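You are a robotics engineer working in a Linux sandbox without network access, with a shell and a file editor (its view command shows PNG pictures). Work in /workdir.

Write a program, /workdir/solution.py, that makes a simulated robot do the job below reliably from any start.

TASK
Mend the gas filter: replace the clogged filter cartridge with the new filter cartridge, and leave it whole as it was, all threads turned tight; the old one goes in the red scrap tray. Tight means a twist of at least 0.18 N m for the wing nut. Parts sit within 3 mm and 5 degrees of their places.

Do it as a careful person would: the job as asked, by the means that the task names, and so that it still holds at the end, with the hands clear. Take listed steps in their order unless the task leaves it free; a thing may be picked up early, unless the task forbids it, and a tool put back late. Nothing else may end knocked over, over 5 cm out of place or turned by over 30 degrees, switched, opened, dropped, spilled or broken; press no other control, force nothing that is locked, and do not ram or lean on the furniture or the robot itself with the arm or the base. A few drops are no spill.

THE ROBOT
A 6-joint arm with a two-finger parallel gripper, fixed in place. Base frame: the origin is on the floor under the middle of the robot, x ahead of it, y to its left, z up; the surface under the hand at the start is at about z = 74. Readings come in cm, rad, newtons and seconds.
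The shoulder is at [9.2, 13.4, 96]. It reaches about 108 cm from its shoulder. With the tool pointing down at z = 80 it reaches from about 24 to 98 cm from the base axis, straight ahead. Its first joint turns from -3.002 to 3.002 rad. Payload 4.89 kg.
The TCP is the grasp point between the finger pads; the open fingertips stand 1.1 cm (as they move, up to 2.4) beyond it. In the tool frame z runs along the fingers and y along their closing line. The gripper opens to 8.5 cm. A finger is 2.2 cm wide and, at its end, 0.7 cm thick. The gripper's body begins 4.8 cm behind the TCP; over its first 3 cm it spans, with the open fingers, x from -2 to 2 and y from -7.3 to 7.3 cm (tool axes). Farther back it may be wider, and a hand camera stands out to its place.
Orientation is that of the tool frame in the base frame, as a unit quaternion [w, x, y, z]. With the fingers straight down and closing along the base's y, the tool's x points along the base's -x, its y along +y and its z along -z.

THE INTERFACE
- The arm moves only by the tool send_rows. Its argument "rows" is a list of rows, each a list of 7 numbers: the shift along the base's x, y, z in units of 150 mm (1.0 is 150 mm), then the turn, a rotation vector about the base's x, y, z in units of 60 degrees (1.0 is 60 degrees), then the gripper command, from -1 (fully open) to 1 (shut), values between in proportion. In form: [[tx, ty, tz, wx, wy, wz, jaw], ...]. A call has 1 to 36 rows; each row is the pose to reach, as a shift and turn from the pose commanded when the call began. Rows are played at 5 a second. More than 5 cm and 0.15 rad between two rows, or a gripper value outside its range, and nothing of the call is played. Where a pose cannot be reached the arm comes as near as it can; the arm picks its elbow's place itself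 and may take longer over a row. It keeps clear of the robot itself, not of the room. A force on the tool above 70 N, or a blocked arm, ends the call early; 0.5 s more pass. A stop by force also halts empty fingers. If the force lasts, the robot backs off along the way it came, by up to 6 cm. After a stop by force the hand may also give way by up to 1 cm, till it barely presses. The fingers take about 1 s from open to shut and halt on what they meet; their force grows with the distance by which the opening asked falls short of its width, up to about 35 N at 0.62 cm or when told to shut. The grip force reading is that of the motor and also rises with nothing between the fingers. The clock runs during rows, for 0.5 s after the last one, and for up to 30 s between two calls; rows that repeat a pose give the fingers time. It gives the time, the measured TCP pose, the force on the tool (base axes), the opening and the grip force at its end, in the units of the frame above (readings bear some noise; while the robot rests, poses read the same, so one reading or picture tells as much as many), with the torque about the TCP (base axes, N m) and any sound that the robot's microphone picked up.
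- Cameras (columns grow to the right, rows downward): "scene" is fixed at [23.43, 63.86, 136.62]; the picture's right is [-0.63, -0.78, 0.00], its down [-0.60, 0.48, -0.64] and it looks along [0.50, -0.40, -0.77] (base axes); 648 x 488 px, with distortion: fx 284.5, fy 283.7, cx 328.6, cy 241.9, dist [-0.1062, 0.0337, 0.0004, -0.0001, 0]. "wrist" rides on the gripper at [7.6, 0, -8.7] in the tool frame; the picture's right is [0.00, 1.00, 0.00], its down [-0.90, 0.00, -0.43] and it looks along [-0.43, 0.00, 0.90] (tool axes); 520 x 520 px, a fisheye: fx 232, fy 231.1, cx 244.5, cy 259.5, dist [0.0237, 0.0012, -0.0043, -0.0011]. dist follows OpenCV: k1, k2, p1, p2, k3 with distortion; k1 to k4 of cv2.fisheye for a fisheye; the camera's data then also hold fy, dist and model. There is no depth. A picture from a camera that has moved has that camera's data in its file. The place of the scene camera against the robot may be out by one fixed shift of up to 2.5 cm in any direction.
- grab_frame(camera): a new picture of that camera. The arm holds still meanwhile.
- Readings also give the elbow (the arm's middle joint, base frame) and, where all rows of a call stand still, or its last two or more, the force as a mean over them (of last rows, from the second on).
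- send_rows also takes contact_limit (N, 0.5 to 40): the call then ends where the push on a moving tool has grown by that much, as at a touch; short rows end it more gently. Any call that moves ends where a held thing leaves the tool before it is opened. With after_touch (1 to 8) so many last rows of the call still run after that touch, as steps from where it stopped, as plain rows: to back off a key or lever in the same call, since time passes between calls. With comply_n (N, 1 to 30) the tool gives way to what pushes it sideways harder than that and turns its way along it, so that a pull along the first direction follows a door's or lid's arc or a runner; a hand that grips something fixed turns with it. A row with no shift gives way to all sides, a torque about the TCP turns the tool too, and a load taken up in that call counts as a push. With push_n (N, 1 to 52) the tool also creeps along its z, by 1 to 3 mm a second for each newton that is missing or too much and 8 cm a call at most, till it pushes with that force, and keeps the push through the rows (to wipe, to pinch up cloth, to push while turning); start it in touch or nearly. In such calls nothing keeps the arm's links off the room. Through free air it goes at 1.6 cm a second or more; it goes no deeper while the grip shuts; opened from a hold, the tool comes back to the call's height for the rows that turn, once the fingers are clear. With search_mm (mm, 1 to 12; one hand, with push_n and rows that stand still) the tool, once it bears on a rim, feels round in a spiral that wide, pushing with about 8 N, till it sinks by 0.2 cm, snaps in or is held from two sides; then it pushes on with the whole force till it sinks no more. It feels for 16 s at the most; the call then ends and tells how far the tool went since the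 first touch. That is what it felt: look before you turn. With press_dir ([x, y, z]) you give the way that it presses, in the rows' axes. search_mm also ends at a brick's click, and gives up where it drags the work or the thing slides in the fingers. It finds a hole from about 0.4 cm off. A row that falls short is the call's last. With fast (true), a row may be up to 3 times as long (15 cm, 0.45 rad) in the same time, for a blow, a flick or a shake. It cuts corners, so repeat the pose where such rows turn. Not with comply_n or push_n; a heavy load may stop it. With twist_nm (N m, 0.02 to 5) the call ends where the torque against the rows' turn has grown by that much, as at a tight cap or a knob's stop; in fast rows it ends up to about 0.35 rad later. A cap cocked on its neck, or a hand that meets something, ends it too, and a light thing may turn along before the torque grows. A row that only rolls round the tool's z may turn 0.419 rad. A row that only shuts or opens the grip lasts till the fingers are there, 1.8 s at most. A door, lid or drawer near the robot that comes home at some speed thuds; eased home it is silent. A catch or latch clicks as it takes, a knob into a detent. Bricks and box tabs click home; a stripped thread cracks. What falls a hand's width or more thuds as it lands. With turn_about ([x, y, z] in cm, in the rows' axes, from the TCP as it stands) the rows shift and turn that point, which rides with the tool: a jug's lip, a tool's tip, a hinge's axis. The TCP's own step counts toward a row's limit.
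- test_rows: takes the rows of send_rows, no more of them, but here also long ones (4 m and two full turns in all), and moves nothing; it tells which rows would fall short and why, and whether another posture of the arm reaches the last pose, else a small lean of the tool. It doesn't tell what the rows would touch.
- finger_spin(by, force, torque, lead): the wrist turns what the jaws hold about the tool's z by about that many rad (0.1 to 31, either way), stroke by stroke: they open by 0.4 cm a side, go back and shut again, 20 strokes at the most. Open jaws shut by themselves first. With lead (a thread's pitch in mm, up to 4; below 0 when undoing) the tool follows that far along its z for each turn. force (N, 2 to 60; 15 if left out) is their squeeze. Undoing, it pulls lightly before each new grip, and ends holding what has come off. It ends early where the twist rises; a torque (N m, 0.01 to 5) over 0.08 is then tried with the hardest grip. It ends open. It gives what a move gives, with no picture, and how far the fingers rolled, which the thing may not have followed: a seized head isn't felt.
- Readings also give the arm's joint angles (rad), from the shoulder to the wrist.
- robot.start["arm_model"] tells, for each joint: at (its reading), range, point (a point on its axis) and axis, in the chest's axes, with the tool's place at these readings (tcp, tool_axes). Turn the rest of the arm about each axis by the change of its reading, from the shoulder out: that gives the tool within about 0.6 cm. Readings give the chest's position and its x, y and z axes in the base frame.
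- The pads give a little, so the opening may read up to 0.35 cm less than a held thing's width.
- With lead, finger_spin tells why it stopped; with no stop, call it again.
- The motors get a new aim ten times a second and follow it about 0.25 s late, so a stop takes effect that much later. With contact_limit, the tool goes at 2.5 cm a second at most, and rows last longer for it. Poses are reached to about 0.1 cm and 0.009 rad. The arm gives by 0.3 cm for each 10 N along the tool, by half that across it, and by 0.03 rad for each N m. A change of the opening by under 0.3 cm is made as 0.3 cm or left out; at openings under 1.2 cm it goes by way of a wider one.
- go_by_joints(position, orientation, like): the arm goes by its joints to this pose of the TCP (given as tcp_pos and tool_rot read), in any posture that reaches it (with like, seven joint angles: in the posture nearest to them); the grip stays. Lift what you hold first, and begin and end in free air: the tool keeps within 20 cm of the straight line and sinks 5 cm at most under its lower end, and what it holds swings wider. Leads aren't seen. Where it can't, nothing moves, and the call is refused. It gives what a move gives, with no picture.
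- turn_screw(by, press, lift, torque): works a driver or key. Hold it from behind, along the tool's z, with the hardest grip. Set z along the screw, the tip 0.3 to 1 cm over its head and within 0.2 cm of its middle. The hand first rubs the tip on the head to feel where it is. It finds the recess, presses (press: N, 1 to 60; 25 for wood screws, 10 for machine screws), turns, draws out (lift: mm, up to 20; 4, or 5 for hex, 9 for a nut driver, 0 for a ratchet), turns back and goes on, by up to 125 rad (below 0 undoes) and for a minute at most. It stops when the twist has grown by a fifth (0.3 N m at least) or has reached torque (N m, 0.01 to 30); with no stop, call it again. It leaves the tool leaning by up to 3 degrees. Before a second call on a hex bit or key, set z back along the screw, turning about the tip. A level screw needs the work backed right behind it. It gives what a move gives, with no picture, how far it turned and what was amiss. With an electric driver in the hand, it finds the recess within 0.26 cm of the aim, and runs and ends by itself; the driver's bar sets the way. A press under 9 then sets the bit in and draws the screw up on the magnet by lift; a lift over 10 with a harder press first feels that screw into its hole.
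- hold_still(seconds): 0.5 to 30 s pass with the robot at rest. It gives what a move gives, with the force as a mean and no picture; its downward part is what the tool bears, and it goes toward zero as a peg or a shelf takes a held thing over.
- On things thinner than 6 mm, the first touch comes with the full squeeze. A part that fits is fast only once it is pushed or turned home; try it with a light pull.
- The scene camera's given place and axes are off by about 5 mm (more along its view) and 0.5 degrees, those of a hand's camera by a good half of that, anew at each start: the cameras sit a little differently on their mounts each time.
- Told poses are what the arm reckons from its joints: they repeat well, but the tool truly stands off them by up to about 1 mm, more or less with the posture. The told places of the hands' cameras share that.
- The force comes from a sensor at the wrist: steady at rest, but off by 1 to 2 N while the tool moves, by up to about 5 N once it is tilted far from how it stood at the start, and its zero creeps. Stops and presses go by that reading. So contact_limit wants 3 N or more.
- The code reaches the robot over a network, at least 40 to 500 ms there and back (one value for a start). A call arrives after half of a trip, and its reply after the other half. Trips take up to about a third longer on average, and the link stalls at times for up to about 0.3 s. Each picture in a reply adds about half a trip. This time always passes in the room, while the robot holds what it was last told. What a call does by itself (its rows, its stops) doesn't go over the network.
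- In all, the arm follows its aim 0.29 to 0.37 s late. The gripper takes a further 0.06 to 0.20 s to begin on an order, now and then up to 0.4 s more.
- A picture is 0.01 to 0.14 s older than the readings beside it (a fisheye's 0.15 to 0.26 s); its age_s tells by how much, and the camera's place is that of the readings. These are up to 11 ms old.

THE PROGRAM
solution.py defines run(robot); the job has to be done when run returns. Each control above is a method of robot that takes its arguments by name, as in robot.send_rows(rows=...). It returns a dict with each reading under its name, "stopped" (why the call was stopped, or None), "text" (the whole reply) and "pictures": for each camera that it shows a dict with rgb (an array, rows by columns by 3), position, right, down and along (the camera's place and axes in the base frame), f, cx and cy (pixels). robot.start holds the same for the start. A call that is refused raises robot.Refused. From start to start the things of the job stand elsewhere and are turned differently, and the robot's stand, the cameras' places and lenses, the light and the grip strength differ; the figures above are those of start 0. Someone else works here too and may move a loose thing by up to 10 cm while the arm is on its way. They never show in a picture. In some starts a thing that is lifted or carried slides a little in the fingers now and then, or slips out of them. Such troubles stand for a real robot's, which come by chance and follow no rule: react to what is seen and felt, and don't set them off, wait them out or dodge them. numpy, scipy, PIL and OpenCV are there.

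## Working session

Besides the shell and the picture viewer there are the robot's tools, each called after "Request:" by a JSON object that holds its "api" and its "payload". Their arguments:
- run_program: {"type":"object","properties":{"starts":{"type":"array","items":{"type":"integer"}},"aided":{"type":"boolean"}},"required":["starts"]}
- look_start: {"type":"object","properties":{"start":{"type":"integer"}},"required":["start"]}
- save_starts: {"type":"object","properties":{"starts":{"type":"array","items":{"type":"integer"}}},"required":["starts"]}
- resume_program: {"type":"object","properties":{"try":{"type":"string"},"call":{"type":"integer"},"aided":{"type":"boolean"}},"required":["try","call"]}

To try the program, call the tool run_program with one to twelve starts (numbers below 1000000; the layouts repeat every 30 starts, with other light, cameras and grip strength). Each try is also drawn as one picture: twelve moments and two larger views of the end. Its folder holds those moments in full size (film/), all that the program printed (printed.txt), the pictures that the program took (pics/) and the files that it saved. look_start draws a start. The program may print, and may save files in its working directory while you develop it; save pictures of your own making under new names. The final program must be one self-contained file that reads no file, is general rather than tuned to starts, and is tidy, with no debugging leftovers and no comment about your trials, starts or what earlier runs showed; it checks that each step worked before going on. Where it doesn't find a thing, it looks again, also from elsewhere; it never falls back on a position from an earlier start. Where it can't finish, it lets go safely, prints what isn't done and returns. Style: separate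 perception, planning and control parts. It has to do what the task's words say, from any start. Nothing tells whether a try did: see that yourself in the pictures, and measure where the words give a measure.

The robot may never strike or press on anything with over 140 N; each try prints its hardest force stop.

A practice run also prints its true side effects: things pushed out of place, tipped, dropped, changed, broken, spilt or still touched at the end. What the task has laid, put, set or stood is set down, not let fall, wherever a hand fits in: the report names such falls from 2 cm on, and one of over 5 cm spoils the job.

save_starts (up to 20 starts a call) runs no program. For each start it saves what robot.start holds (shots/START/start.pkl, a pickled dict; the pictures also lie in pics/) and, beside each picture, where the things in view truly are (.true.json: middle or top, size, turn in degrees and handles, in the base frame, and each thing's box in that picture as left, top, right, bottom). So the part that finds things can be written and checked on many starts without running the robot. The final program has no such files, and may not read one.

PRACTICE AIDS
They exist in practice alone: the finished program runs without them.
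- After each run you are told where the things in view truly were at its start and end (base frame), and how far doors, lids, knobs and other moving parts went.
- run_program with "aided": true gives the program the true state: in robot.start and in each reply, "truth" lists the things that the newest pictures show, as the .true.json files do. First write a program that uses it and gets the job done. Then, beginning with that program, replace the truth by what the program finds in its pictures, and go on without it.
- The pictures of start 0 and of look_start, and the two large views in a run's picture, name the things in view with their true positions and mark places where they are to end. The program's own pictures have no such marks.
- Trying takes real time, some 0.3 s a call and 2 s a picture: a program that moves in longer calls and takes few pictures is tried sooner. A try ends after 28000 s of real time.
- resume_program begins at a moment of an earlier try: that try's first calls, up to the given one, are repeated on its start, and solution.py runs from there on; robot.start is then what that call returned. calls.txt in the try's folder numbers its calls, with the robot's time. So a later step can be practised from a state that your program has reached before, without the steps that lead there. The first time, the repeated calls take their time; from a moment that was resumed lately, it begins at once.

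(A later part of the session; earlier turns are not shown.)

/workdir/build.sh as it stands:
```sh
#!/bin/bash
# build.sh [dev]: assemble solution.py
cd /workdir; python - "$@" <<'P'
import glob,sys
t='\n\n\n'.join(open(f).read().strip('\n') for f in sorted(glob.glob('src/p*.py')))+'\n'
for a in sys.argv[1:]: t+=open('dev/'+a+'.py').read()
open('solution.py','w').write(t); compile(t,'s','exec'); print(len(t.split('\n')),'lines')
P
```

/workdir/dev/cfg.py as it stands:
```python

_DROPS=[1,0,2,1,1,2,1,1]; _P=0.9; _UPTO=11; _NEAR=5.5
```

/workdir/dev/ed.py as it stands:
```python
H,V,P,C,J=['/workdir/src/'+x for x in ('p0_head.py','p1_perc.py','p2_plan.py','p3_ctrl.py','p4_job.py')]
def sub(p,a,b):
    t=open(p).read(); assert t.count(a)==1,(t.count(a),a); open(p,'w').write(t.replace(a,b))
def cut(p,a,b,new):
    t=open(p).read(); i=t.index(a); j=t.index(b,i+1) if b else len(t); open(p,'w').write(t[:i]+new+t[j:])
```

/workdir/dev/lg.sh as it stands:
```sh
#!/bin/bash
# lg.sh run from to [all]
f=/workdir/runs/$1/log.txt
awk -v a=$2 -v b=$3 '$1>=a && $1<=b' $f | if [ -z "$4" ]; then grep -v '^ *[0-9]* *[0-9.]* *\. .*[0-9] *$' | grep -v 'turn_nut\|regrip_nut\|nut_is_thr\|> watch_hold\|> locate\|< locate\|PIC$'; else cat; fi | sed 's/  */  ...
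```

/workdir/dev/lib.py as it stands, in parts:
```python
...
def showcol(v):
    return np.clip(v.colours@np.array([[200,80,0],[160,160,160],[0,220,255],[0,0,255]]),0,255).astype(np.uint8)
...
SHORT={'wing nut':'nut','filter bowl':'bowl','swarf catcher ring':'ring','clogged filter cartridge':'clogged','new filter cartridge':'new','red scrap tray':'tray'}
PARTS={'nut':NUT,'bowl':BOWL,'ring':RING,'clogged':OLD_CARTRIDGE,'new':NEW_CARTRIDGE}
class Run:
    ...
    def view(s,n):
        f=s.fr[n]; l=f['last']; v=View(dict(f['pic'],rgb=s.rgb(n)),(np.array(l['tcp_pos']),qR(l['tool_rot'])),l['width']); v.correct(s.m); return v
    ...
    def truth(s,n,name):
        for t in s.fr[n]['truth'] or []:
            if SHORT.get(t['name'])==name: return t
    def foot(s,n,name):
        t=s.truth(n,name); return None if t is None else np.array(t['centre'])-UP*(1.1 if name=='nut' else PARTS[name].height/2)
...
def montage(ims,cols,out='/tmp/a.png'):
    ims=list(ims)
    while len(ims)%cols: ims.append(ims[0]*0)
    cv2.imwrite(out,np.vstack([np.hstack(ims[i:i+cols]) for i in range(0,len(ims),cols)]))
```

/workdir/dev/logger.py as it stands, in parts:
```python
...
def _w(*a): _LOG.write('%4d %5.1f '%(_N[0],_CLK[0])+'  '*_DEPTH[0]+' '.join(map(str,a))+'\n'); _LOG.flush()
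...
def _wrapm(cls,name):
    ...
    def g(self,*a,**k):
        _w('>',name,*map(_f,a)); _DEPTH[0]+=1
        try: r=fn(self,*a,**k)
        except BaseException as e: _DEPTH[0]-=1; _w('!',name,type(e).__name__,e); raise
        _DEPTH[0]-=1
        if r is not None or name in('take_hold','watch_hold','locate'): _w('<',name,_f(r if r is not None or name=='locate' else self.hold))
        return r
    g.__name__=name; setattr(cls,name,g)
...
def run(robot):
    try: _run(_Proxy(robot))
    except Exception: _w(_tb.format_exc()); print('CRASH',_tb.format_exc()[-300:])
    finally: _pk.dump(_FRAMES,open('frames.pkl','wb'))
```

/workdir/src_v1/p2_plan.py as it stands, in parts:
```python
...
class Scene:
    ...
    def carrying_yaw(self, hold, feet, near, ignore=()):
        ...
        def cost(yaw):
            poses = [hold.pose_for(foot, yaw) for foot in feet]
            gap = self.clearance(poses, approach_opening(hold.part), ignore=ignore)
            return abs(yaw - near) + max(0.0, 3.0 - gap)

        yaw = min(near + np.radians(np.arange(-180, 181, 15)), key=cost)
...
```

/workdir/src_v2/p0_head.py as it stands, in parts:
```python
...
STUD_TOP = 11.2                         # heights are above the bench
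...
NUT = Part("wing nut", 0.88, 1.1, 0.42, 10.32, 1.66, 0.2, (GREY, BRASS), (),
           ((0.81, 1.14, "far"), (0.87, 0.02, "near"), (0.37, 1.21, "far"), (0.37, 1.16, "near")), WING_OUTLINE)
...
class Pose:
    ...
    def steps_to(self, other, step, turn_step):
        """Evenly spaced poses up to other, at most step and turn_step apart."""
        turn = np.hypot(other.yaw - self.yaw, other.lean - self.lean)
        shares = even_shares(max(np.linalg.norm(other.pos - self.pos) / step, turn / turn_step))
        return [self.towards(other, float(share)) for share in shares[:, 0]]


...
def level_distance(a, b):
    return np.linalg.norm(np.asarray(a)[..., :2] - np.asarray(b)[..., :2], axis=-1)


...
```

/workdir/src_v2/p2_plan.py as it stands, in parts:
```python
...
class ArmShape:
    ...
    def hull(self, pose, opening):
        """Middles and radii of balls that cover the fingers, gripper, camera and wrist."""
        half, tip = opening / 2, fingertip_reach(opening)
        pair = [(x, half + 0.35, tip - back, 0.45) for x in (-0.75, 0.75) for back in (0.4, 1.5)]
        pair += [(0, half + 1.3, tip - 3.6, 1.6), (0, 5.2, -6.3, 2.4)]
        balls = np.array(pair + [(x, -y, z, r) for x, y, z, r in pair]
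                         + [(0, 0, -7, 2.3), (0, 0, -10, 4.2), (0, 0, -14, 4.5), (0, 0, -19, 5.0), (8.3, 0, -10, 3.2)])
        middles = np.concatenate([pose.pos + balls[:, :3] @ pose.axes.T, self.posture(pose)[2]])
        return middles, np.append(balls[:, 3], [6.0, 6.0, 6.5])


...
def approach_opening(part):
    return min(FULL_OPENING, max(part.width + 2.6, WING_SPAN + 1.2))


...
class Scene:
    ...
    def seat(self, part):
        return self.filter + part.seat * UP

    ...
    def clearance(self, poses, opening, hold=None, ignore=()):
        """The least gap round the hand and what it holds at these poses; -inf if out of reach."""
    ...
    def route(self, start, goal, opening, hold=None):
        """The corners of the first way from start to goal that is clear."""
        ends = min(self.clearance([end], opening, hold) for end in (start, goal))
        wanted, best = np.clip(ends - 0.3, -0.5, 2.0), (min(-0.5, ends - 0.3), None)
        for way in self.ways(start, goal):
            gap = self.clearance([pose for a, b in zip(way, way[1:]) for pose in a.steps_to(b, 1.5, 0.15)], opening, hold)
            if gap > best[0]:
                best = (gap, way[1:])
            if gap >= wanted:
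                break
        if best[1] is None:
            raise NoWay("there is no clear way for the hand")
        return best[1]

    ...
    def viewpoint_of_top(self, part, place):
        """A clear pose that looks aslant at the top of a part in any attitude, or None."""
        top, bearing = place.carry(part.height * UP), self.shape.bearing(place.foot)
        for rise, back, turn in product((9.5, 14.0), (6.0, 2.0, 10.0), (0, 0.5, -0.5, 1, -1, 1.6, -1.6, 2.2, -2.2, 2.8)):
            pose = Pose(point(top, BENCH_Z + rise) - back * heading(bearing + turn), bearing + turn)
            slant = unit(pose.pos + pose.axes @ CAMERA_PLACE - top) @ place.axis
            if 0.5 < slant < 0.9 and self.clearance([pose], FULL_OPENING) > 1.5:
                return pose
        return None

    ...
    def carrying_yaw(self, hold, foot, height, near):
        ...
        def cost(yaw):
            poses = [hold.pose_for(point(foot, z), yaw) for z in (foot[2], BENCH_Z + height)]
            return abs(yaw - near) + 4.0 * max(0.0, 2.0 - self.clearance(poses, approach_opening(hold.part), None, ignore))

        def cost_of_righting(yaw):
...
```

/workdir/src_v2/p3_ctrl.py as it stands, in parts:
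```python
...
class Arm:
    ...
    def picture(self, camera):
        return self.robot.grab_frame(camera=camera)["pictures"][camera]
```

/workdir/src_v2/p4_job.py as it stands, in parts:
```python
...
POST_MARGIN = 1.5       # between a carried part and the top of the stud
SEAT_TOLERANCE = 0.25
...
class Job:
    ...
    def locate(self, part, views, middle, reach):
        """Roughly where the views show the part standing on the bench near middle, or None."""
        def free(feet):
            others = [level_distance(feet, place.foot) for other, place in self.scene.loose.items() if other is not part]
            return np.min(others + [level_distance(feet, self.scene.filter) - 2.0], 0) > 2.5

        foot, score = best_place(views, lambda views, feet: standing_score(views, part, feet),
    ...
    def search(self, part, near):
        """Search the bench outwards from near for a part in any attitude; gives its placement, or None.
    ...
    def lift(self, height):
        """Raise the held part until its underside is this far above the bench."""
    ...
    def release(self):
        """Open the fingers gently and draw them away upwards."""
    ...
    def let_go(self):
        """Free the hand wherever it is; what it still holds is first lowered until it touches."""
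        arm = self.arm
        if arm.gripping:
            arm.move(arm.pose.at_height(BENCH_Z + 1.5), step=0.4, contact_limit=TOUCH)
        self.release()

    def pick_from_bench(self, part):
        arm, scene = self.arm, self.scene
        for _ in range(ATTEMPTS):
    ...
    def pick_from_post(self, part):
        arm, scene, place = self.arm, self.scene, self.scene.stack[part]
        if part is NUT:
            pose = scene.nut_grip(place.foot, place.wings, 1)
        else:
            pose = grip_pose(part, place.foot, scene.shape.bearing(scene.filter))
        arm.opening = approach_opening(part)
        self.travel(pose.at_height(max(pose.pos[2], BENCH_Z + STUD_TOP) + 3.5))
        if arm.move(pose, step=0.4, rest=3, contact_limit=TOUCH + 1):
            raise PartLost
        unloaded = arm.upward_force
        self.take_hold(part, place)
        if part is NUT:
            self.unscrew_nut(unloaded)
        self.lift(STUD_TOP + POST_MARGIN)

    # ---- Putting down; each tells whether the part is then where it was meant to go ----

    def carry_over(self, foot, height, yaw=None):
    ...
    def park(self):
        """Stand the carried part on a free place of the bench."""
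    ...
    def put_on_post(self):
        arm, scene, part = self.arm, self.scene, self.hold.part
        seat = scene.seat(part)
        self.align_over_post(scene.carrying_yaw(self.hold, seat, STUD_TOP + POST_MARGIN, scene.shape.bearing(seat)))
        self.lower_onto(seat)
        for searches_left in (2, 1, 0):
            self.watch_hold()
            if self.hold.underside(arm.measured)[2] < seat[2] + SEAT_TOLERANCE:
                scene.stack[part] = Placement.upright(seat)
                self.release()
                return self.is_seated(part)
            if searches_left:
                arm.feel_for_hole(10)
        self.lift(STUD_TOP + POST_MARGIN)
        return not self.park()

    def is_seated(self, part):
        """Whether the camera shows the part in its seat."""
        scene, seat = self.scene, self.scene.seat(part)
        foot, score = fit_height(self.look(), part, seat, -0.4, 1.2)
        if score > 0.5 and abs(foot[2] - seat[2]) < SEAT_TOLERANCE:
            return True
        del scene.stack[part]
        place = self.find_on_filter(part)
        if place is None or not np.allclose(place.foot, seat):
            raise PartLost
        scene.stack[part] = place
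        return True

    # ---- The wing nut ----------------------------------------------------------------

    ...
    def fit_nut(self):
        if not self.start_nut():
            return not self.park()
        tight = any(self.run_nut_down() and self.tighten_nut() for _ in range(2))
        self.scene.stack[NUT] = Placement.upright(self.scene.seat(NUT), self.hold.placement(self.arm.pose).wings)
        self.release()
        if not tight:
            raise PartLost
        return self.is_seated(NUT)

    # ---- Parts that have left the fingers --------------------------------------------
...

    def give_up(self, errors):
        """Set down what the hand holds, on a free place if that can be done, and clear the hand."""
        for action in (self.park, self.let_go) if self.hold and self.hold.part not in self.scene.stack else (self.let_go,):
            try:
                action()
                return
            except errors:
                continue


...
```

```bash
cd /workdir && dev/py - <<'P'
from ed import *
sub(P,'''        balls = np.array(pair + [(x, -y, z, r) for x, y, z, r in pair]
                         + [(0, 0, -7, 2.3), (0, 0, -10, 4.2), (0, 0, -14, 4.5), (0, 0, -19, 5.0), (8.3, 0, -10, 3.2)])
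''','''        body = [(0, 0, -7, 2.3), (0, 0, -10, 4.2), (0, 0, -14, 4.5), (0, 0, -19, 5.0), (8.3, 0, -10, 3.2)]
        balls = np.array(pair + [(x, -y, z, r) for x, y, z, r in pair] + body)
''')
sub(P,'''            gap = self.clearance([pose for a, b in zip(way, way[1:]) for pose in a.steps_to(b, 1.5, 0.15)], opening, hold)
''','''            poses = [pose for a, b in zip(way, way[1:]) for pose in a.steps_to(b, 1.5, 0.15)]
            gap = self.clearance(poses, opening, hold)
''')
sub(P,'''        for rise, back, turn in product((9.5, 14.0), (6.0, 2.0, 10.0), (0, 0.5, -0.5, 1, -1, 1.6, -1.6, 2.2, -2.2, 2.8)):
''','''        turns = (0.0, 0.5, -0.5, 1.0, -1.0, 1.6, -1.6, 2.2, -2.2, 2.8)
        for rise, back, turn in product((9.5, 14.0), (6.0, 2.0, 10.0), turns):
''')
sub(P,'''            return abs(yaw - near) + 4.0 * max(0.0, 2.0 - self.clearance(poses, approach_opening(hold.part), None, ignore))
''','''            gap = self.clearance(poses, approach_opening(hold.part), ignore=ignore)
            return abs(yaw - near) + 4.0 * max(0.0, 2.0 - gap)
''')
sub(J,'''        def free(feet):
            others = [level_distance(feet, place.foot) for other, place in self.scene.loose.items() if other is not part]
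            return np.min(others + [level_distance(feet, self.scene.filter) - 2.0], 0) > 2.5
''','''        others = [place.foot for other, place in self.scene.loose.items() if other is not part]

        def free(feet):
            gaps = [level_distance(feet, foot) for foot in others]
            return np.min(gaps + [level_distance(feet, self.scene.filter) - 2.0], 0) > 2.5
''')
sub(J,'''                self.release()
                return self.is_seated(part)
''','''                self.release()
                self.check_seated(part)
                return True
''')
sub(J,'''        self.lift(STUD_TOP + POST_MARGIN)
        return not self.park()
''','''        self.lift(STUD_TOP + POST_MARGIN)
        self.park()
        return False
''')
sub(J,'''    def is_seated(self, part):
        """Whether the camera shows the part in its seat."""''','''    def check_seated(self, part):
        """The part counts as lost unless the camera shows it in its seat."""''')
sub(J,'''abs(foot[2] - seat[2]) < SEAT_TOLERANCE:
            return True
''','''abs(foot[2] - seat[2]) < SEAT_TOLERANCE:
            return
''')
sub(J,'''        scene.stack[part] = place
        return True

''','''        scene.stack[part] = place

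''')
sub(J,'''            return not self.park()
''','''            self.park()
            return False
''')
sub(J,'''        return self.is_seated(NUT)
''','''        self.check_seated(NUT)
        return True
''')
cut(J,'    def give_up(self, errors):',None,'''    def give_up(self):
        """Set down what the hand holds, on a free place if that can be done, and clear the hand."""
        if self.hold and self.hold.part not in self.scene.stack:
            with suppress(Exception):
                self.park()
        with suppress(self.robot.Refused):
            self.let_go()


def run(robot):
    job = Job(robot)
    steps = job.steps()
    for index, (_, step) in enumerate(steps):
        try:
            step()
        except Exception as error:      # whatever it is, the hand is to be left empty and clear
            job.give_up()
            print(f"Stopped: {error}. Not done: " + "; ".join(name for name, _ in steps[index:]) + ".")
            return
    print("The filter is mended.")
''')
P
dev/py - <<'P'
from lib import *
# unprompted moves of loose things
for d in sorted(glob.glob('/workdir/runs/02[23]_*')+glob.glob('/workdir/runs/015_*')):
    R=Run(d.split('/')[-1]); last={}; touched=set(); ev=[]
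    cur={}
    for l in R.log:
        w=l.split()
        if len(w)>4 and w[2]=='>' and w[3] in('take_hold','fetch'): cur[int(w[0])]=w[4]
    for n,f in R.fr.items():
        for t in f['truth'] or []:
            if 'centre' not in t: continue
            nm=SHORT.get(t['name'],t['name']); c=np.array(t['centre'])
            if nm in last and level_distance(c,last[nm][1])>1.0 and abs(c[2]-last[nm][1][2])<0.2 and not any(last[nm][0]-1<=k<=n and v==nm for k,v in cur.items()) and (c[2]<78 or nm not in PARTS):
                ev.append('%s %d-%d %.1fcm'%(nm,last[nm][0],n,level_distance(c,last[nm][1])))
            last[nm]=(n,c)
    if ev: print(R.name,ev)
P
```

```text
015_start5 ['new 140-149 9.6cm']
015_start8 ['clogged 195-197 3.9cm']
022_start69 ['new 154-156 6.9cm']
023_start73 ['ring 156-162 6.7cm']
023_start76 ['new 161-163 7.2cm']
```

```bash
cd /workdir && sed -i 's/^    except Exception: _w(_tb.format_exc())/    except BaseException: _w(_tb.format_exc())/' dev/logger.py && python - <<'P'
t=open('/workdir/dev/logger.py').read()
t=t.replace("except BaseException as e: _DEPTH[0]-=1; _w('!',name,type(e).__name__,e); raise","except BaseException as e:\n            _DEPTH[0]-=1; _w('!',name,type(e).__name__,e)\n            if not isinstance(e,(JobError,PartLost)) and _DEPTH[0]==0: _w(_tb.format_exc())\n            raise")
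open('/workdir/dev/logger.py','w').write(t)
P
./build.sh logger
```

```text
2089 lines
```

Request:
{"api": "run_program", "payload": {"starts": [84,85,86,87,88,89,90,91,92,93,94,95], "aided": true}}

```text
start 84: the program ran to its end; ended at 572 s after 318 calls; force stops 0; side effects: none; picture: runs/024_start84/film.png
truly, at the start (base frame, cm): new filter cartridge middle [45.9, 56.6, 76.2], turned 54.0 degrees; filter bowl middle [54.5, 50.0, 81.3], turned -90.0 degrees; wing nut middle [54.5, 50.0, 85.4], turned -90.0 degrees; scrap top [56.6, 26.8, 74.4], turned -82.0 degrees; red scrap tray middle [56.6, 26.8, 75.5], turned -82.0 degrees
truly, at the end (base frame, cm): filter bowl middle [54.4, 50.0, 81.3], turned -90.0 degrees; wing nut middle [54.5, 50.0, 85.4], turned -98.0 degrees; clogged filter cartridge middle [56.5, 26.4, 76.6], turned -104.0 degrees; scrap top [56.6, 26.8, 74.4], turned -82.0 degrees; red scrap tray middle [56.6, 26.8, 75.5], turned -82.0 degrees; filter leaflet middle [79.4, 52.0, 87.3], turned -78.0 degrees
The filter is mended.

start 85: the program ran to its end; ended at 737 s after 320 calls; force stops 0; side effects: none; picture: runs/024_start85/film.png
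truly, at the start (base frame, cm): new filter cartridge middle [71.7, 63.1, 76.2], turned -56.0 degrees; filter bowl middle [54.5, 45.0, 81.3], turned -90.0 degrees; wing nut middle [54.5, 45.0, 85.4], turned -90.0 degrees; scrap top [53.3, 16.8, 74.4], turned -120.0 degrees
truly, at the end (base frame, cm): filter bowl middle [54.5, 45.0, 81.3], turned -98.0 degrees; wing nut middle [54.5, 45.0, 85.4], turned -98.0 degrees; clogged filter cartridge middle [53.6, 16.5, 76.6], turned -135.0 degrees; scrap top [53.3, 16.8, 74.4], turned -120.0 degrees; red scrap tray middle [53.3, 16.8, 75.5], turned -120.0 degrees; filter leaflet middle [79.1, 32.2, 87.3], turned -81.0 degrees
The filter is mended.

start 86: the program ran to its end; ended at 736 s after 320 calls; force stops 0; side effects: none; picture: runs/024_start86/film.png
truly, at the start (base frame, cm): new filter cartridge middle [60.8, 74.5, 76.2], turned -171.0 degrees; filter bowl middle [54.5, 50.0, 81.3], turned -90.0 degrees; wing nut middle [54.5, 50.0, 85.4], turned -90.0 degrees; scrap top [53.3, 23.7, 74.4], turned -58.0 degrees
truly, at the end (base frame, cm): filter bowl middle [54.5, 50.0, 81.3], turned -90.0 degrees; wing nut middle [54.5, 50.0, 85.4], turned -101.0 degrees; clogged filter cartridge middle [53.0, 23.5, 76.6], turned -90.0 degrees; scrap top [53.3, 23.7, 74.4], turned -58.0 degrees; red scrap tray middle [53.3, 23.7, 75.5], turned -58.0 degrees; filter leaflet middle [82.8, 43.8, 87.3], turned -97.0 degrees
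The filter is mended.

start 87: the program ran to its end; ended at 699 s after 351 calls; force stops 0; side effects: none; picture: runs/024_start87/film.png
truly, at the start (base frame, cm): new filter cartridge middle [66.2, 75.1, 76.2], turned -14.0 degrees; filter bowl middle [64.5, 50.0, 81.3], turned -90.0 degrees; wing nut middle [64.5, 50.0, 85.4], turned -90.0 degrees; scrap top [59.8, 22.5, 74.4], turned -101.0 degrees; red scrap tray middle [59.8, 22.5, 75.5], turned -101.0 degrees
truly, at the end (base frame, cm): filter bowl middle [64.4, 50.0, 81.3], turned -90.0 degrees; wing nut middle [64.5, 50.0, 85.4], turned -97.0 degrees; clogged filter cartridge middle [60.0, 22.4, 76.6], turned -120.0 degrees; scrap top [59.8, 22.5, 74.4], turned -101.0 degrees; red scrap tray middle [59.8, 22.5, 75.5], turned -101.0 degrees; filter leaflet middle [88.6, 44.2, 87.3], turned -109.0 degrees
The filter is mended.

start 88: the program ran to its end; ended at 870 s after 418 calls; force stops 0; side effects: none; picture: runs/024_start88/film.png
truly, at the start (base frame, cm): new filter cartridge middle [65.8, -29.0, 76.2], turned -141.0 degrees; filter bowl middle [54.5, -30.0, 81.3], turned -90.0 degrees; wing nut middle [54.5, -30.0, 85.4], turned -90.0 degrees; scrap top [60.6, -52.3, 74.4], turned -65.0 degrees
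truly, at the end (base frame, cm): filter bowl middle [54.5, -29.9, 81.3], turned -111.0 degrees; wing nut middle [54.5, -30.0, 85.4], turned -101.0 degrees; clogged filter cartridge middle [61.1, -52.7, 76.6], turned -60.0 degrees; scrap top [60.6, -52.3, 74.4], turned -65.0 degrees; red scrap tray middle [60.6, -52.3, 75.5], turned -65.0 degrees; filter leaflet middle [83.8, -31.2, 87.3], turned -82.0 degrees
The filter is mended.

start 89: the program ran to its end; ended at 726 s after 335 calls; force stops 0; side effects: none; picture: runs/024_start89/film.png
truly, at the start (base frame, cm): new filter cartridge middle [54.4, 68.3, 76.2], turned -161.0 degrees; filter bowl middle [59.5, 55.0, 81.3], turned -90.0 degrees; wing nut middle [59.5, 55.0, 85.4], turned -90.0 degrees; scrap top [47.4, 40.6, 74.4], turned -95.0 degrees; red scrap tray middle [47.4, 40.6, 75.5], turned -95.0 degrees
truly, at the end (base frame, cm): filter bowl middle [59.5, 55.0, 81.3], turned -79.0 degrees; wing nut middle [59.5, 55.0, 85.4], turned 78.0 degrees; clogged filter cartridge middle [47.4, 41.0, 76.6], turned -104.0 degrees; scrap top [47.4, 40.6, 74.4], turned -95.0 degrees; red scrap tray middle [47.4, 40.6, 75.5], turned -95.0 degrees; filter leaflet middle [87.0, 56.7, 87.3], turned -85.0 degrees
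The filter is mended.

start 90: the program ran to its end; ended at 568 s after 323 calls; force stops 0; side effects: none; picture: runs/024_start90/film.png
truly, at the start (base frame, cm): new filter cartridge middle [35.7, 69.8, 76.2], turned 162.0 degrees; filter bowl middle [54.5, 50.0, 81.3], turned -90.0 degrees; wing nut middle [54.5, 50.0, 85.4], turned -90.0 degrees; scrap top [53.9, 34.8, 74.4], turned -90.0 degrees; red scrap tray middle [53.9, 34.8, 75.5], turned -90.0 degrees
truly, at the end (base frame, cm): filter bowl middle [54.5, 50.0, 81.3], turned -103.0 degrees; wing nut middle [54.5, 50.0, 85.4], turned -102.0 degrees; clogged filter cartridge middle [54.1, 34.5, 76.6], turned -104.0 degrees; scrap top [53.9, 34.8, 74.4], turned -90.0 degrees; red scrap tray middle [53.9, 34.8, 75.5], turned -90.0 degrees; filter leaflet middle [76.2, 52.5, 87.3], turned -79.0 degrees
The filter is mended.

start 91: the program ran to its end; ended at 599 s after 321 calls; force stops 0; side effects: none; picture: runs/024_start91/film.png
truly, at the start (base frame, cm): new filter cartridge middle [72.6, 5.9, 76.2], turned -1.0 degrees; filter bowl middle [69.5, -15.0, 81.3], turned -90.0 degrees; wing nut middle [69.5, -15.0, 85.4], turned -90.0 degrees; scrap top [69.0, -35.6, 74.4], turned -73.0 degrees
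truly, at the end (base frame, cm): filter bowl middle [69.5, -15.0, 81.3], turned -103.0 degrees; wing nut middle [69.5, -15.0, 85.4], turned -102.0 degrees; clogged filter cartridge middle [69.0, -36.0, 76.6], turned -88.0 degrees; scrap top [69.0, -35.6, 74.4], turned -73.0 degrees; red scrap tray middle [69.0, -35.6, 75.5], turned -73.0 degrees; filter leaflet middle [97.5, -27.4, 87.3], turned -100.0 degrees
The filter is mended.

start 92: the program ran to its end; ended at 665 s after 328 calls; force stops 0; side effects: none; picture: runs/024_start92/film.png
truly, at the start (base frame, cm): new filter cartridge middle [67.9, 55.4, 76.2], turned -106.0 degrees; filter bowl middle [59.5, 50.0, 81.3], turned -90.0 degrees; wing nut middle [59.5, 50.0, 85.4], turned -90.0 degrees; scrap top [54.9, 23.9, 74.4], turned -55.0 degrees
truly, at the end (base frame, cm): filter bowl middle [59.5, 50.0, 81.3], turned -102.0 degrees; wing nut middle [59.5, 50.0, 85.4], turned 78.0 degrees; clogged filter cartridge middle [55.9, 24.0, 76.6], turned -90.0 degrees; scrap top [54.9, 23.9, 74.4], turned -55.0 degrees; red scrap tray middle [54.9, 23.9, 75.5], turned -55.0 degrees; filter leaflet middle [84.4, 51.1, 87.3], turned -82.0 degrees
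The filter is mended.

start 93: the program ran to its end; ended at 639 s after 321 calls; force stops 0; side effects: none; picture: runs/024_start93/film.png
truly, at the start (base frame, cm): new filter cartridge middle [61.2, 56.8, 76.2], turned 87.0 degrees; filter bowl middle [54.5, 45.0, 81.3], turned -90.0 degrees; wing nut middle [54.5, 45.0, 85.4], turned -90.0 degrees; scrap top [58.8, 18.6, 74.4], turned -107.0 degrees; red scrap tray middle [58.8, 18.6, 75.5], turned -107.0 degrees
truly, at the end (base frame, cm): filter bowl middle [54.5, 45.0, 81.3], turned -98.0 degrees; wing nut middle [54.5, 45.0, 85.4], turned -100.0 degrees; clogged filter cartridge middle [59.1, 18.5, 76.6], turned -122.0 degrees; scrap top [58.8, 18.6, 74.4], turned -107.0 degrees; red scrap tray middle [58.8, 18.6, 75.5], turned -107.0 degrees; ear defenders middle [90.0, -7.0, 78.1], turned -60.0 degrees
The filter is mended.

start 94: the program ran to its end; ended at 624 s after 330 calls; force stops 0; side effects: none; picture: runs/024_start94/film.png
truly, at the start (base frame, cm): new filter cartridge middle [43.9, 62.5, 76.2], turned 175.0 degrees; filter bowl middle [59.5, 50.0, 81.3], turned -90.0 degrees; wing nut middle [59.5, 50.0, 85.4], turned -90.0 degrees; scrap top [48.3, 34.1, 74.4], turned -99.0 degrees
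truly, at the end (base frame, cm): filter bowl middle [59.5, 50.0, 81.3], turned -101.0 degrees; wing nut middle [59.5, 50.0, 85.4], turned 79.0 degrees; clogged filter cartridge middle [48.6, 33.9, 76.6], turned -120.0 degrees; scrap top [48.3, 34.1, 74.4], turned -99.0 degrees; red scrap tray middle [48.3, 34.1, 75.5], turned -99.0 degrees; filter leaflet middle [78.2, 61.5, 87.3], turned -90.0 degrees
The filter is mended.

start 95: the program ran to its end; ended at 658 s after 323 calls; force stops 0; side effects: none; picture: runs/024_start95/film.png
truly, at the start (base frame, cm): new filter cartridge middle [41.3, 36.8, 76.2], turned 64.0 degrees; filter bowl middle [54.5, 40.0, 81.3], turned -90.0 degrees; wing nut middle [54.5, 40.0, 85.4], turned -90.0 degrees; scrap top [54.6, 21.6, 74.4], turned -99.0 degrees
truly, at the end (base frame, cm): filter bowl middle [54.5, 40.0, 81.3], turned -99.0 degrees; wing nut middle [54.5, 40.0, 85.4], turned -105.0 degrees; clogged filter cartridge middle [54.5, 21.6, 76.6], turned -105.0 degrees; scrap top [54.6, 21.6, 74.4], turned -99.0 degrees; red scrap tray middle [54.6, 21.6, 75.5], turned -99.0 degrees; filter leaflet middle [78.2, 45.7, 87.3], turned -101.0 degrees
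The filter is mended.
```

```bash
cd /workdir && dev/py dev/ev.py 024 14 | cut -c1-200 | grep -v ':  |'; cat > dev/meas.py <<'P'
from lib import *
import collections
rows=collections.defaultdict(list); snd=collections.Counter(); fmax=0
for d in sorted(sum([glob.glob('/workdir/runs/%s_*'%g) for g in sys.argv[1:]],[])):
    R=Run(d.split('/')[-1])
    for p in ('new','ring','bowl','nut'):
        t=next((R.truth(n,p) for n in sorted(R.fr)[::-1] if R.truth(n,p)),None)
        if t: rows[p].append((level_distance(t['centre'],R.truth(max(R.fr),'nut')['centre'] if R.truth(max(R.fr),'nut') else R.filter),t['centre'][2],min(t['tilt'],180-t['tilt'])))
    i=max(k for k,l in enumerate(R.log) if '< tighten_nut' in l)
    rows['twist'].append((float(re.search(r' T (\S+)',R.log[i-2]).group(1)),))
    for l in R.log:
        m=re.search(r'heard: (.*)',l)
        if m: snd[m.group(1)[:30]]+=1
        m=re.search(r' F \[(\S+), (\S+), (\S+)\]',l)
        if m: fmax=max(fmax,np.linalg.norm(list(map(float,m.groups()))))
for k,v in rows.items(): print(k,len(v),np.min(v,0).round(2),np.max(v,0).round(2))
print(dict(snd),'largest end force',round(fmax,1))
P
dev/py dev/meas.py 022 023 024; echo '
_DROPS=[1,1,1,1,1,1,1,1]; _P=0.6; _UPTO=11; _NEAR=0' > dev/cfg.py; ./build.sh logger cfg inject
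```

```text
84 : 169 feel | ['318', '572.3'] The filter is mended.
85 : 207 feel | ['320', '736.5'] The filter is mended.
86 : 169 feel | ['320', '734.8'] The filter is mended.
87 : 186 SLIP ring/post 186 letgo found[t0/0 r12 z0.5] | ['351', '698.5'] The filter is mended.
88 : found[t90/0 r11 z2.2] 175 letgo found[t0/0 r11 z2.2] 261 feel 302 feel | ['418', '869.2'] The filter is mended.
93 : 188 feel 209 feel | ['321', '638.7'] The filter is mended.
94 : 195 feel | ['330', '623.3'] The filter is mended.
new 36 [ 0.  80.6  0. ] [ 0.1 80.6  0. ]
ring 36 [ 0.  83.3  0. ] [ 0.1 83.3  0. ]
bowl 36 [ 0.  81.3  0. ] [ 0.1 81.3  0. ]
nut 36 [ 0.  85.4  0. ] [ 0.  85.4  0. ]
twist 36 [0.34] [0.45]
{'thud': 8} largest end force 25.5
2119 lines
```

Request:
{"api": "run_program", "payload": {"starts": [11,13,18,20,22,1,8,23,28,6], "aided": true}}

```text
start 11: the program ran to its end; ended at 864 s after 440 calls; force stops 1, the hardest at 84 N; side effects: gf clogged was dropped, not set down; picture: runs/025_start11/film.png
truly, at the start (base frame, cm): new filter cartridge middle [90.4, -58.1, 76.2], turned 53.0 degrees; filter bowl middle [60.0, -59.5, 81.3], turned -180.0 degrees; wing nut middle [60.0, -59.5, 85.4], turned -180.0 degrees; scrap top [33.3, -54.5, 74.4], turned 165.0 degrees; red scrap tray middle [33.3, -54.5, 75.5], turned 165.0 degrees
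truly, at the end (base frame, cm): filter bowl middle [60.0, -59.6, 81.4], turned -178.0 degrees; wing nut middle [60.0, -59.5, 86.1], turned 178.0 degrees; clogged filter cartridge middle [33.0, -54.6, 76.6], turned 106.0 degrees; scrap top [33.3, -54.5, 74.4], turned 165.0 degrees; red scrap tray middle [33.3, -54.5, 75.5], turned 165.0 degrees; filter leaflet middle [55.9, -86.9, 87.3], turned 163.0 degrees
Stopped: row 1 steps farther than a row can; nothing moved. Not done: fit and tighten the wing nut; check the tray.

start 13: the program ran to its end; ended at 1035 s after 512 calls; force stops 0; side effects: none; picture: runs/025_start13/film.png
truly, at the start (base frame, cm): new filter cartridge middle [59.7, -50.0, 76.2], turned 160.0 degrees; filter bowl middle [60.0, -64.5, 81.3], turned -180.0 degrees; wing nut middle [60.0, -64.5, 85.4], turned -180.0 degrees; scrap top [38.2, -53.3, 74.4], turned -158.0 degrees; red scrap tray middle [38.2, -53.3, 75.5], turned -158.0 degrees
truly, at the end (base frame, cm): filter bowl middle [60.0, -64.5, 81.3], turned 178.0 degrees; wing nut middle [60.0, -64.5, 85.4], turned -9.0 degrees; clogged filter cartridge middle [38.0, -53.0, 76.6], turned 149.0 degrees; scrap top [38.2, -53.3, 74.4], turned -157.0 degrees; red scrap tray middle [38.2, -53.3, 75.5], turned -157.0 degrees
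The filter is mended.

start 18: the program ran to its end; ended at 885 s after 458 calls; force stops 0; side effects: none; picture: runs/025_start18/film.png
truly, at the start (base frame, cm): new filter cartridge middle [67.9, -53.1, 76.2], turned 136.0 degrees; filter bowl middle [60.0, -64.5, 81.3], turned -180.0 degrees; wing nut middle [60.0, -64.5, 85.4], turned -180.0 degrees; scrap top [42.9, -61.2, 74.4], turned -157.0 degrees
truly, at the end (base frame, cm): filter bowl middle [60.0, -64.5, 81.3], turned 110.0 degrees; wing nut middle [60.0, -64.5, 85.4], turned 167.0 degrees; clogged filter cartridge middle [43.0, -61.4, 76.6], turned 180.0 degrees; scrap top [42.9, -61.2, 74.4], turned -157.0 degrees; red scrap tray middle [42.9, -61.2, 75.5], turned -157.0 degrees; filter leaflet middle [66.9, -89.5, 87.3], turned -172.0 degrees
The filter is mended.

start 20: the program ran to its end; ended at 1064 s after 550 calls; force stops 0; side effects: none; picture: runs/025_start20/film.png
truly, at the start (base frame, cm): new filter cartridge middle [59.7, 58.6, 76.2], turned -86.0 degrees; filter bowl middle [59.5, 45.0, 81.3], turned -90.0 degrees; wing nut middle [59.5, 45.0, 85.4], turned -90.0 degrees; scrap top [57.9, 25.1, 74.4], turned -87.0 degrees
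truly, at the end (base frame, cm): filter bowl middle [59.5, 45.0, 81.3], turned 123.0 degrees; wing nut middle [59.5, 45.0, 85.4], turned 79.0 degrees; clogged filter cartridge middle [57.9, 25.5, 76.6], turned 54.0 degrees; scrap top [57.9, 25.1, 74.4], turned -87.0 degrees; red scrap tray middle [57.9, 25.1, 75.5], turned -87.0 degrees; filter leaflet middle [85.5, 39.1, 87.3], turned -78.0 degrees
The filter is mended.

start 22: the program ran to its end; ended at 867 s after 460 calls; force stops 0; side effects: none; picture: runs/025_start22/film.png
truly, at the start (base frame, cm): new filter cartridge middle [58.5, 61.5, 76.2], turned 13.0 degrees; filter bowl middle [59.5, 45.0, 81.3], turned -90.0 degrees; wing nut middle [59.5, 45.0, 85.4], turned -90.0 degrees; scrap top [48.9, 23.1, 74.4], turned -93.0 degrees
truly, at the end (base frame, cm): new filter cartridge middle [59.5, 45.0, 80.6], turned 11.0 degrees; filter bowl middle [46.9, 50.6, 76.7], turned -10.0 degrees; wing nut middle [47.5, 45.0, 75.1], turned 29.0 degrees; clogged filter cartridge middle [49.5, 23.1, 76.6], turned -100.0 degrees; scrap top [48.9, 23.1, 74.4], turned -93.0 degrees; red scrap tray middle [48.9, 23.1, 75.5], turned -93.0 degrees
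Stopped: the wing nut cannot be reached. Not done: fit the bowl; fit and tighten the wing nut; check the tray.

start 1: the program ran to its end; ended at 3010 s after 1244 calls; force stops 0; side effects: gf ring on the floor; picture: runs/025_start1/film.png
truly, at the start (base frame, cm): new filter cartridge middle [72.6, 5.9, 76.2], turned -1.0 degrees; filter bowl middle [69.5, -15.0, 81.3], turned -90.0 degrees; wing nut middle [69.5, -15.0, 85.4], turned -90.0 degrees; scrap top [69.0, -35.6, 74.4], turned -73.0 degrees
truly, at the end (base frame, cm): new filter cartridge middle [72.6, 5.9, 76.2], turned -1.0 degrees; filter bowl middle [64.0, -0.9, 77.0], turned -90.0 degrees; wing nut middle [57.5, -15.0, 75.1], turned 90.0 degrees; clogged filter cartridge middle [69.5, -15.0, 80.6], turned -90.0 degrees; scrap top [69.7, -35.3, 74.4], turned -75.0 degrees
Stopped: the swarf catcher ring was not found. Not done: take off the ring; put the clogged cartridge in the tray; fit the new cartridge; fit the ring; fit the bowl; fit and tighten the wing nut; check the tray.

start 8: the program ran to its end; ended at 1070 s after 461 calls; force stops 0; side effects: none; picture: runs/025_start8/film.png
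truly, at the start (base frame, cm): new filter cartridge middle [75.9, 66.1, 76.2], turned 177.0 degrees; filter bowl middle [64.5, 60.0, 81.3], turned -90.0 degrees; wing nut middle [64.5, 60.0, 85.4], turned -90.0 degrees; scrap top [73.3, 35.8, 74.4], turned -88.0 degrees
truly, at the end (base frame, cm): filter bowl middle [64.5, 60.0, 81.3], turned -91.0 degrees; wing nut middle [64.5, 60.0, 85.4], turned -105.0 degrees; clogged filter cartridge middle [72.9, 35.9, 76.6], turned -131.0 degrees; scrap top [73.3, 35.8, 74.4], turned -88.0 degrees; red scrap tray middle [73.3, 35.8, 75.5], turned -88.0 degrees; filter leaflet middle [91.5, 69.2, 87.3], turned -90.0 degrees; ear defenders middle [100.0, 8.0, 78.1], turned -60.0 degrees
The filter is mended.

start 23: the program ran to its end; ended at 1257 s after 659 calls; force stops 0; side effects: none; picture: runs/025_start23/film.png
truly, at the start (base frame, cm): new filter cartridge middle [59.7, 82.4, 76.2], turned -76.0 degrees; filter bowl middle [64.5, 60.0, 81.3], turned -90.0 degrees; wing nut middle [64.5, 60.0, 85.4], turned -90.0 degrees; scrap top [55.0, 38.2, 74.4], turned -64.0 degrees; red scrap tray middle [55.0, 38.2, 75.5], turned -64.0 degrees
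truly, at the end (base frame, cm): filter bowl middle [64.5, 60.0, 81.3], turned -2.0 degrees; wing nut middle [64.5, 60.0, 85.4], turned -101.0 degrees; clogged filter cartridge middle [55.0, 38.0, 76.6], turned -91.0 degrees; scrap top [55.0, 38.2, 74.4], turned -64.0 degrees; red scrap tray middle [55.0, 38.2, 75.5], turned -64.0 degrees
The filter is mended.

start 28: the program ran to its end; ended at 1420 s after 594 calls; force stops 0; side effects: none; picture: runs/025_start28/film.png
truly, at the start (base frame, cm): new filter cartridge middle [65.8, -29.0, 76.2], turned -141.0 degrees; filter bowl middle [54.5, -30.0, 81.3], turned -90.0 degrees; wing nut middle [54.5, -30.0, 85.4], turned -90.0 degrees; scrap top [60.6, -52.3, 74.4], turned -65.0 degrees
truly, at the end (base frame, cm): filter bowl middle [54.6, -30.0, 81.3], turned 31.0 degrees; wing nut middle [54.5, -30.0, 85.4], turned -99.0 degrees; clogged filter cartridge middle [61.1, -52.5, 76.6], turned -45.0 degrees; scrap top [60.6, -52.3, 74.4], turned -65.0 degrees; red scrap tray middle [60.6, -52.3, 75.5], turned -65.0 degrees; filter leaflet middle [83.8, -31.2, 87.3], turned -82.0 degrees
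The filter is mended.

start 6: the program ran to its end; ended at 1070 s after 576 calls; force stops 0; side effects: gf clogged was dropped, not set down; picture: runs/025_start6/film.png
truly, at the start (base frame, cm): new filter cartridge middle [42.4, 59.6, 76.2], turned 84.0 degrees; filter bowl middle [54.5, 45.0, 81.3], turned -90.0 degrees; wing nut middle [54.5, 45.0, 85.4], turned -90.0 degrees; scrap top [42.8, 29.1, 74.4], turned -94.0 degrees; red scrap tray middle [42.8, 29.1, 75.5], turned -94.0 degrees
truly, at the end (base frame, cm): filter bowl middle [54.5, 45.0, 81.3], turned -101.0 degrees; wing nut middle [54.5, 45.0, 85.4], turned 76.0 degrees; clogged filter cartridge middle [42.9, 29.0, 76.6], turned -144.0 degrees; scrap top [43.2, 28.8, 74.4], turned -93.0 degrees; red scrap tray middle [43.2, 28.8, 75.5], turned -93.0 degrees
The filter is mended.
```

```bash
cd /workdir && dev/lg.sh 025_start11 418 445 a | grep -v 'PIC *$' | cut -c1-175 | head -70
```

```text
 418 828.2 . 3 [60.04 -51.34 84.9] y12 F [0.21 -0.7 0.65] T -0.02 w 5.62 g 0.1 
 419 832.9 . 19 contact [60.02 -51.3 76.83] y12 F [0.55 -0.34 0.42] T -0.01 w 5.62 g 0.0 
 420 832.9 PIC bowl[60.0 -59.6 81.4] y-178 t0
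 420 832.9 > confirm nut V420 [59.69 -51.40 74.00]
 420 832.9 = refine_standing V420 nut -> ([59.64 -51.51 74.00],0.75)
 420 832.9 = wing_angle (V420) -> (0.63,0.83)
 420 832.9 < confirm Pl([59.64 -51.51 74.00] w36)
 421 834.2 . 1 [59.96 -51.4 76.85] y13 F [0.7 1.0 0.5] T 0.04 w 5.62 g 0.1 
 421 834.2 < descend_round True
 421 834.2 > take_hold nut Pl([59.64 -51.51 74.00] w36)
 422 836.4 . 3 [59.95 -51.42 76.85] y12 F [-0.04 -0.25 0.28] T -0.03 w 1.68 g 24.4 
 423 836.4 = refine_standing V423 nut -> ([59.66 -51.51 74.00],0.85)
 423 836.4 = wing_angle (V423) -> (0.59,0.85)
 423 836.4 = fit_height V423 nut -> ([59.66 -51.51 73.96],0.73)
 423 836.4 < take_hold H([-0.59 -0.02 2.80] l-17.9 w159)
 423 836.4 > lift 7.30
 424 840.9 . 15 contact [59.96 -51.41 84.16] y12 F [0.47 0.22 0.05] T -0.02 w 1.68 g 23.2 
 424 840.9 > watch_hold
 425 840.9 PIC nut[59.6 -51.6 82.4] y-144 t0
 425 840.9 = fit_height V425 nut -> ([59.67 -51.50 81.19],0.68)
 425 840.9 < watch_hold H([-0.59 -0.02 2.80] l-17.9 w159)
 425 840.9 > fit_nut
 425 840.9 > start_nut
 425 840.9 > align_over_post 0.01
 426 844.0 . 10 [60.29 -59.39 89.58] y-1 F [0.55 -0.42 0.57] T -0.04 w 1.68 g 23.6 
 426 844.0 > watch_hold
 427 844.0 PIC nut[59.9 -59.4 87.8] y-157 t0
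 427 844.0 = fit_height V427 nut -> ([59.99 -59.41 86.17],0.71)
 427 844.0 < watch_hold H([-0.75 -0.02 3.30] l-17.9 w159)
 428 845.7 . 3 [60.29 -59.39 90.08] y-1 F [0.3 -0.7 0.7] T -0.06 w 1.68 g 24.0 
 428 845.7 > watch_hold
 429 845.7 PIC nut[59.9 -59.4 88.3] y-157 t0
 429 845.7 = fit_height V429 nut -> ([59.99 -59.41 86.71],0.69)
 429 845.7 < watch_hold H([-0.75 -0.02 3.30] l-17.9 w159)
 430 847.2 . 2 [60.28 -59.39 89.35] y-1 F [0.6 -0.2 0.4] T -0.04 w 1.68 g 24.3 
 430 847.2 > lower_onto [59.98 -59.43 85.20]
 431 849.8 . 8 contact [60.33 -59.47 87.9] y-1 F [-0.1 -0.4 1.6] T -0.02 w 1.64 g 23.7 STOP stopped in row 8: the force on the tool changed by as much as was asked; the c
 431 849.8 < lower_onto -0.67
 432 851.2 . 3 [60.33 -59.47 87.9] y-1 F [0.73 -3.07 2.62] T -0.03 w 1.64 g 23.0 
 432 851.2 > turn_nut -1
 432 851.2 REFUSED row 1 steps farther than a row can; nothing moved
 432 851.2 ! turn_nut Refused row 1 steps farther than a row can; nothing moved
 432 851.2 ! start_nut Refused row 1 steps farther than a row can; nothing moved
 432 851.2 ! fit_nut Refused row 1 steps farther than a row can; nothing moved
 432 851.2 ! transfer Refused row 1 steps farther than a row can; nothing moved
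 432 851.2 Traceback (most recent call last):
 432 851.2 > give_up
 432 851.2 > park
 433 853.9 . 10 [60.17 -59.3 88.05] y-1 F [-2.8 -6.8 0.7] T -0.05 w 1.68 g 24.2 STOP stopped in row 4: the force on the tool passed its limit at 84 N (the readings are fr
 434 854.9 . 1 [60.16 -59.48 88.1] y-1 F [-1.3 -4.6 2.0] T -0.04 w 1.68 g 23.4 
 435 856.2 . 3 [60.24 -59.26 90.88] y-1 F [0.9 0.2 0.9] T -0.03 w 0.59 g 0.0 STOP stopped in row 3: the held thing left the tool; the commanded pose is now the measured o
 436 859.2 . 11 [60.29 -47.46 84.68] y-1 F [1.1 -0.35 1.16] T -0.01 w 0.59 g 0.1 
 436 859.2 ! park PartLost 
 436 859.2 > let_go
 436 859.2 > release
 437 860.5 . 1 [60.29 -47.47 84.68] y-1 F [0.97 -0.14 1.63] T -0.03 w 1.21 g 0.1 
 438 862.3 . 1 [60.29 -47.47 84.68] y-1 F [0.97 -0.13 1.64] T -0.02 w 5.66 g 0.1 
 439 863.7 . 3 [60.29 -47.47 84.68] y-1 F [0.98 -0.11 1.64] T -0.02 w 5.66 g 0.1 
```

```bash
cd /workdir && dev/lg.sh 024_start88 0 22 | cut -c1-170 | head -30; dev/lg.sh 024_start88 170 212 | cut -c1-150 | grep -v 'refine\|> confirm' | head -40
```

```text
 0 0.0 > survey
 1 1.0 > spot_tray
 1 1.0 = find_tray V -> ([59.00 -51.00 74.00],2.09)
 1 1.0 < spot_tray [59.00 -51.00 74.00]
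 3 6.3 PIC new[65.8 -29.0 76.2] y-141 t0 bowl[54.5 -30.0 81.3] y-90 t0 nut[54.5 -30.0 85.4] y-90 t0 tray[60.6 -52.3 75.5] y-65 t0
 3 6.3 = best_place (V3) -> ([54.60 -30.20 74.00],0.62)
 7 12.7 = best_place (V5,V7) -> ([54.35 -29.95 74.00],0.61)
 7 12.7 = find_tray V3 -> ([61.00 -52.50 74.00],1.99)
 7 12.7 = find_leaflet (V3,V5,V7) -> None
 7 12.7 = best_place (V3,V5,V7) -> ([51.91 -23.27 74.00],0.08)
 7 12.7 > search new [54.35 -29.95 74.00]
 13 30.6 = likely_spots (V9,V11,V13) new -> ([54.35 -24.55 74.00],[44.75 -18.55 74.00],[39.55 -27.55 74.00])
 13 30.6 > examine new [54.35 -24.55 74.00] (V9,V11,V13)
 19 44.0 = fit_silhouette (V15,V17,V19) new -> (Pl([51.75 -24.99 75.86] w90 t90 h-0),0.70)
 19 44.0 < examine (Pl([51.75 -24.99 75.86] w90 t90 h-0),1.27)
 19 44.0 < search Pl([51.75 -24.99 75.86] w90 t90 h-0)
 19 44.0 > measure_filter
 171 352.9 < confirm Pl([52.33 -25.02 75.87] w0)
 172 354.9 < descend_round True
 172 354.9 > take_hold new Pl([52.33 -25.02 75.87] w0)
 174 361.2 = fit_height V174 new -> ([52.37 -24.75 75.71],0.47)
 174 361.2 < take_hold H([0.13 1.12 3.93] l-0.2 w135)
 174 361.2 > lift 7.30
 175 363.3 . 12 contact [51.5 -25.27 80.06] y-44 F [-4.6 1.1 4.6] T -0.1 w 2.89 g 1.1 STOP stopped in row 3: the force on the tool changed by as much 
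 175 363.3 ! lift PartLost 
 175 363.3 ! pick_from_bench PartLost 
 175 363.3 > let_go
 175 363.3 > release
 179 369.2 > recover new
 179 369.2 > find new [51.50 -25.27 80.06]
 179 369.2 > find_on_filter new
 185 383.4 = fit_on_post (V181,V183,V185) new -> (Pl([53.92 -29.26 78.43] w1 t19 h-60),0.25)
 185 383.4 > search new [51.50 -25.27 80.06]
 191 396.2 = likely_spots (V187,V189,V191) new -> ([44.35 -18.15 74.00],[40.15 -27.15 74.00],[57.15 -9.95 74.00])
 191 396.2 > examine new [44.35 -18.15 74.00] (V187,V189,V191)
 191 396.2 = fit_silhouette (V187,V189,V191) new -> (Pl([42.44 -17.16 75.90] w60 t89 h-30),0.55)
 191 396.2 < examine (None,0.00)
 191 396.2 > examine new [40.15 -27.15 74.00] (V187,V189,V191)
 191 396.2 = fit_silhouette (V187,V189,V191) new -> (Pl([39.50 -28.35 74.00] w-6),0.70)
 197 409.3 = fit_silhouette (V193,V195,V197) new -> (Pl([37.07 -30.44 75.90] w121 t90 h31),0.45)
 197 409.3 < examine (Pl([37.07 -30.44 75.90] w121 t90 h31),0.00)
 197 409.3 > examine new [57.15 -9.95 74.00] (V187,V189,V191)
 197 409.3 = fit_silhouette (V187,V189,V191) new -> (Pl([61.84 -12.03 75.92] w31 t90 h-59),0.66)
 203 422.9 = wing_angle (V199) -> (1.57,0.44)
 203 422.9 = wing_angle (V201) -> (1.57,0.68)
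 203 422.9 < confirm Pl([51.31 -13.94 74.00] w90)
 203 422.9 < confirm Pl([46.33 -4.91 73.99] w0)
 203 422.9 = fit_silhouette (V199,V201,V203) new -> (Pl([61.38 -13.67 75.88] w119 t90 h29),0.70)
 203 422.9 < examine (Pl([61.38 -13.67 75.88] w119 t90 h29),0.00)
 209 435.9 = likely_spots (V205,V207,V209) new -> ([66.35 -27.65 74.00],[44.15 -18.05 74.00],[39.95 -27.25 74.00])
 209 435.9 > examine new [66.35 -27.65 74.00] (V205,V207,V209)
```

```bash
cd /workdir && dev/py - <<'P'
from lib import *
R=Run('024_start88'); ims=[];c=[]
for n in (3,5,11):
    v=R.view(n); ims.append(v.picture['rgb'][:,:,::-1].copy()); c.append(showcol(v))
montage([cv2.resize(i,(440,440)) for i in ims+c],3)
P
```

```text
(no output)
```

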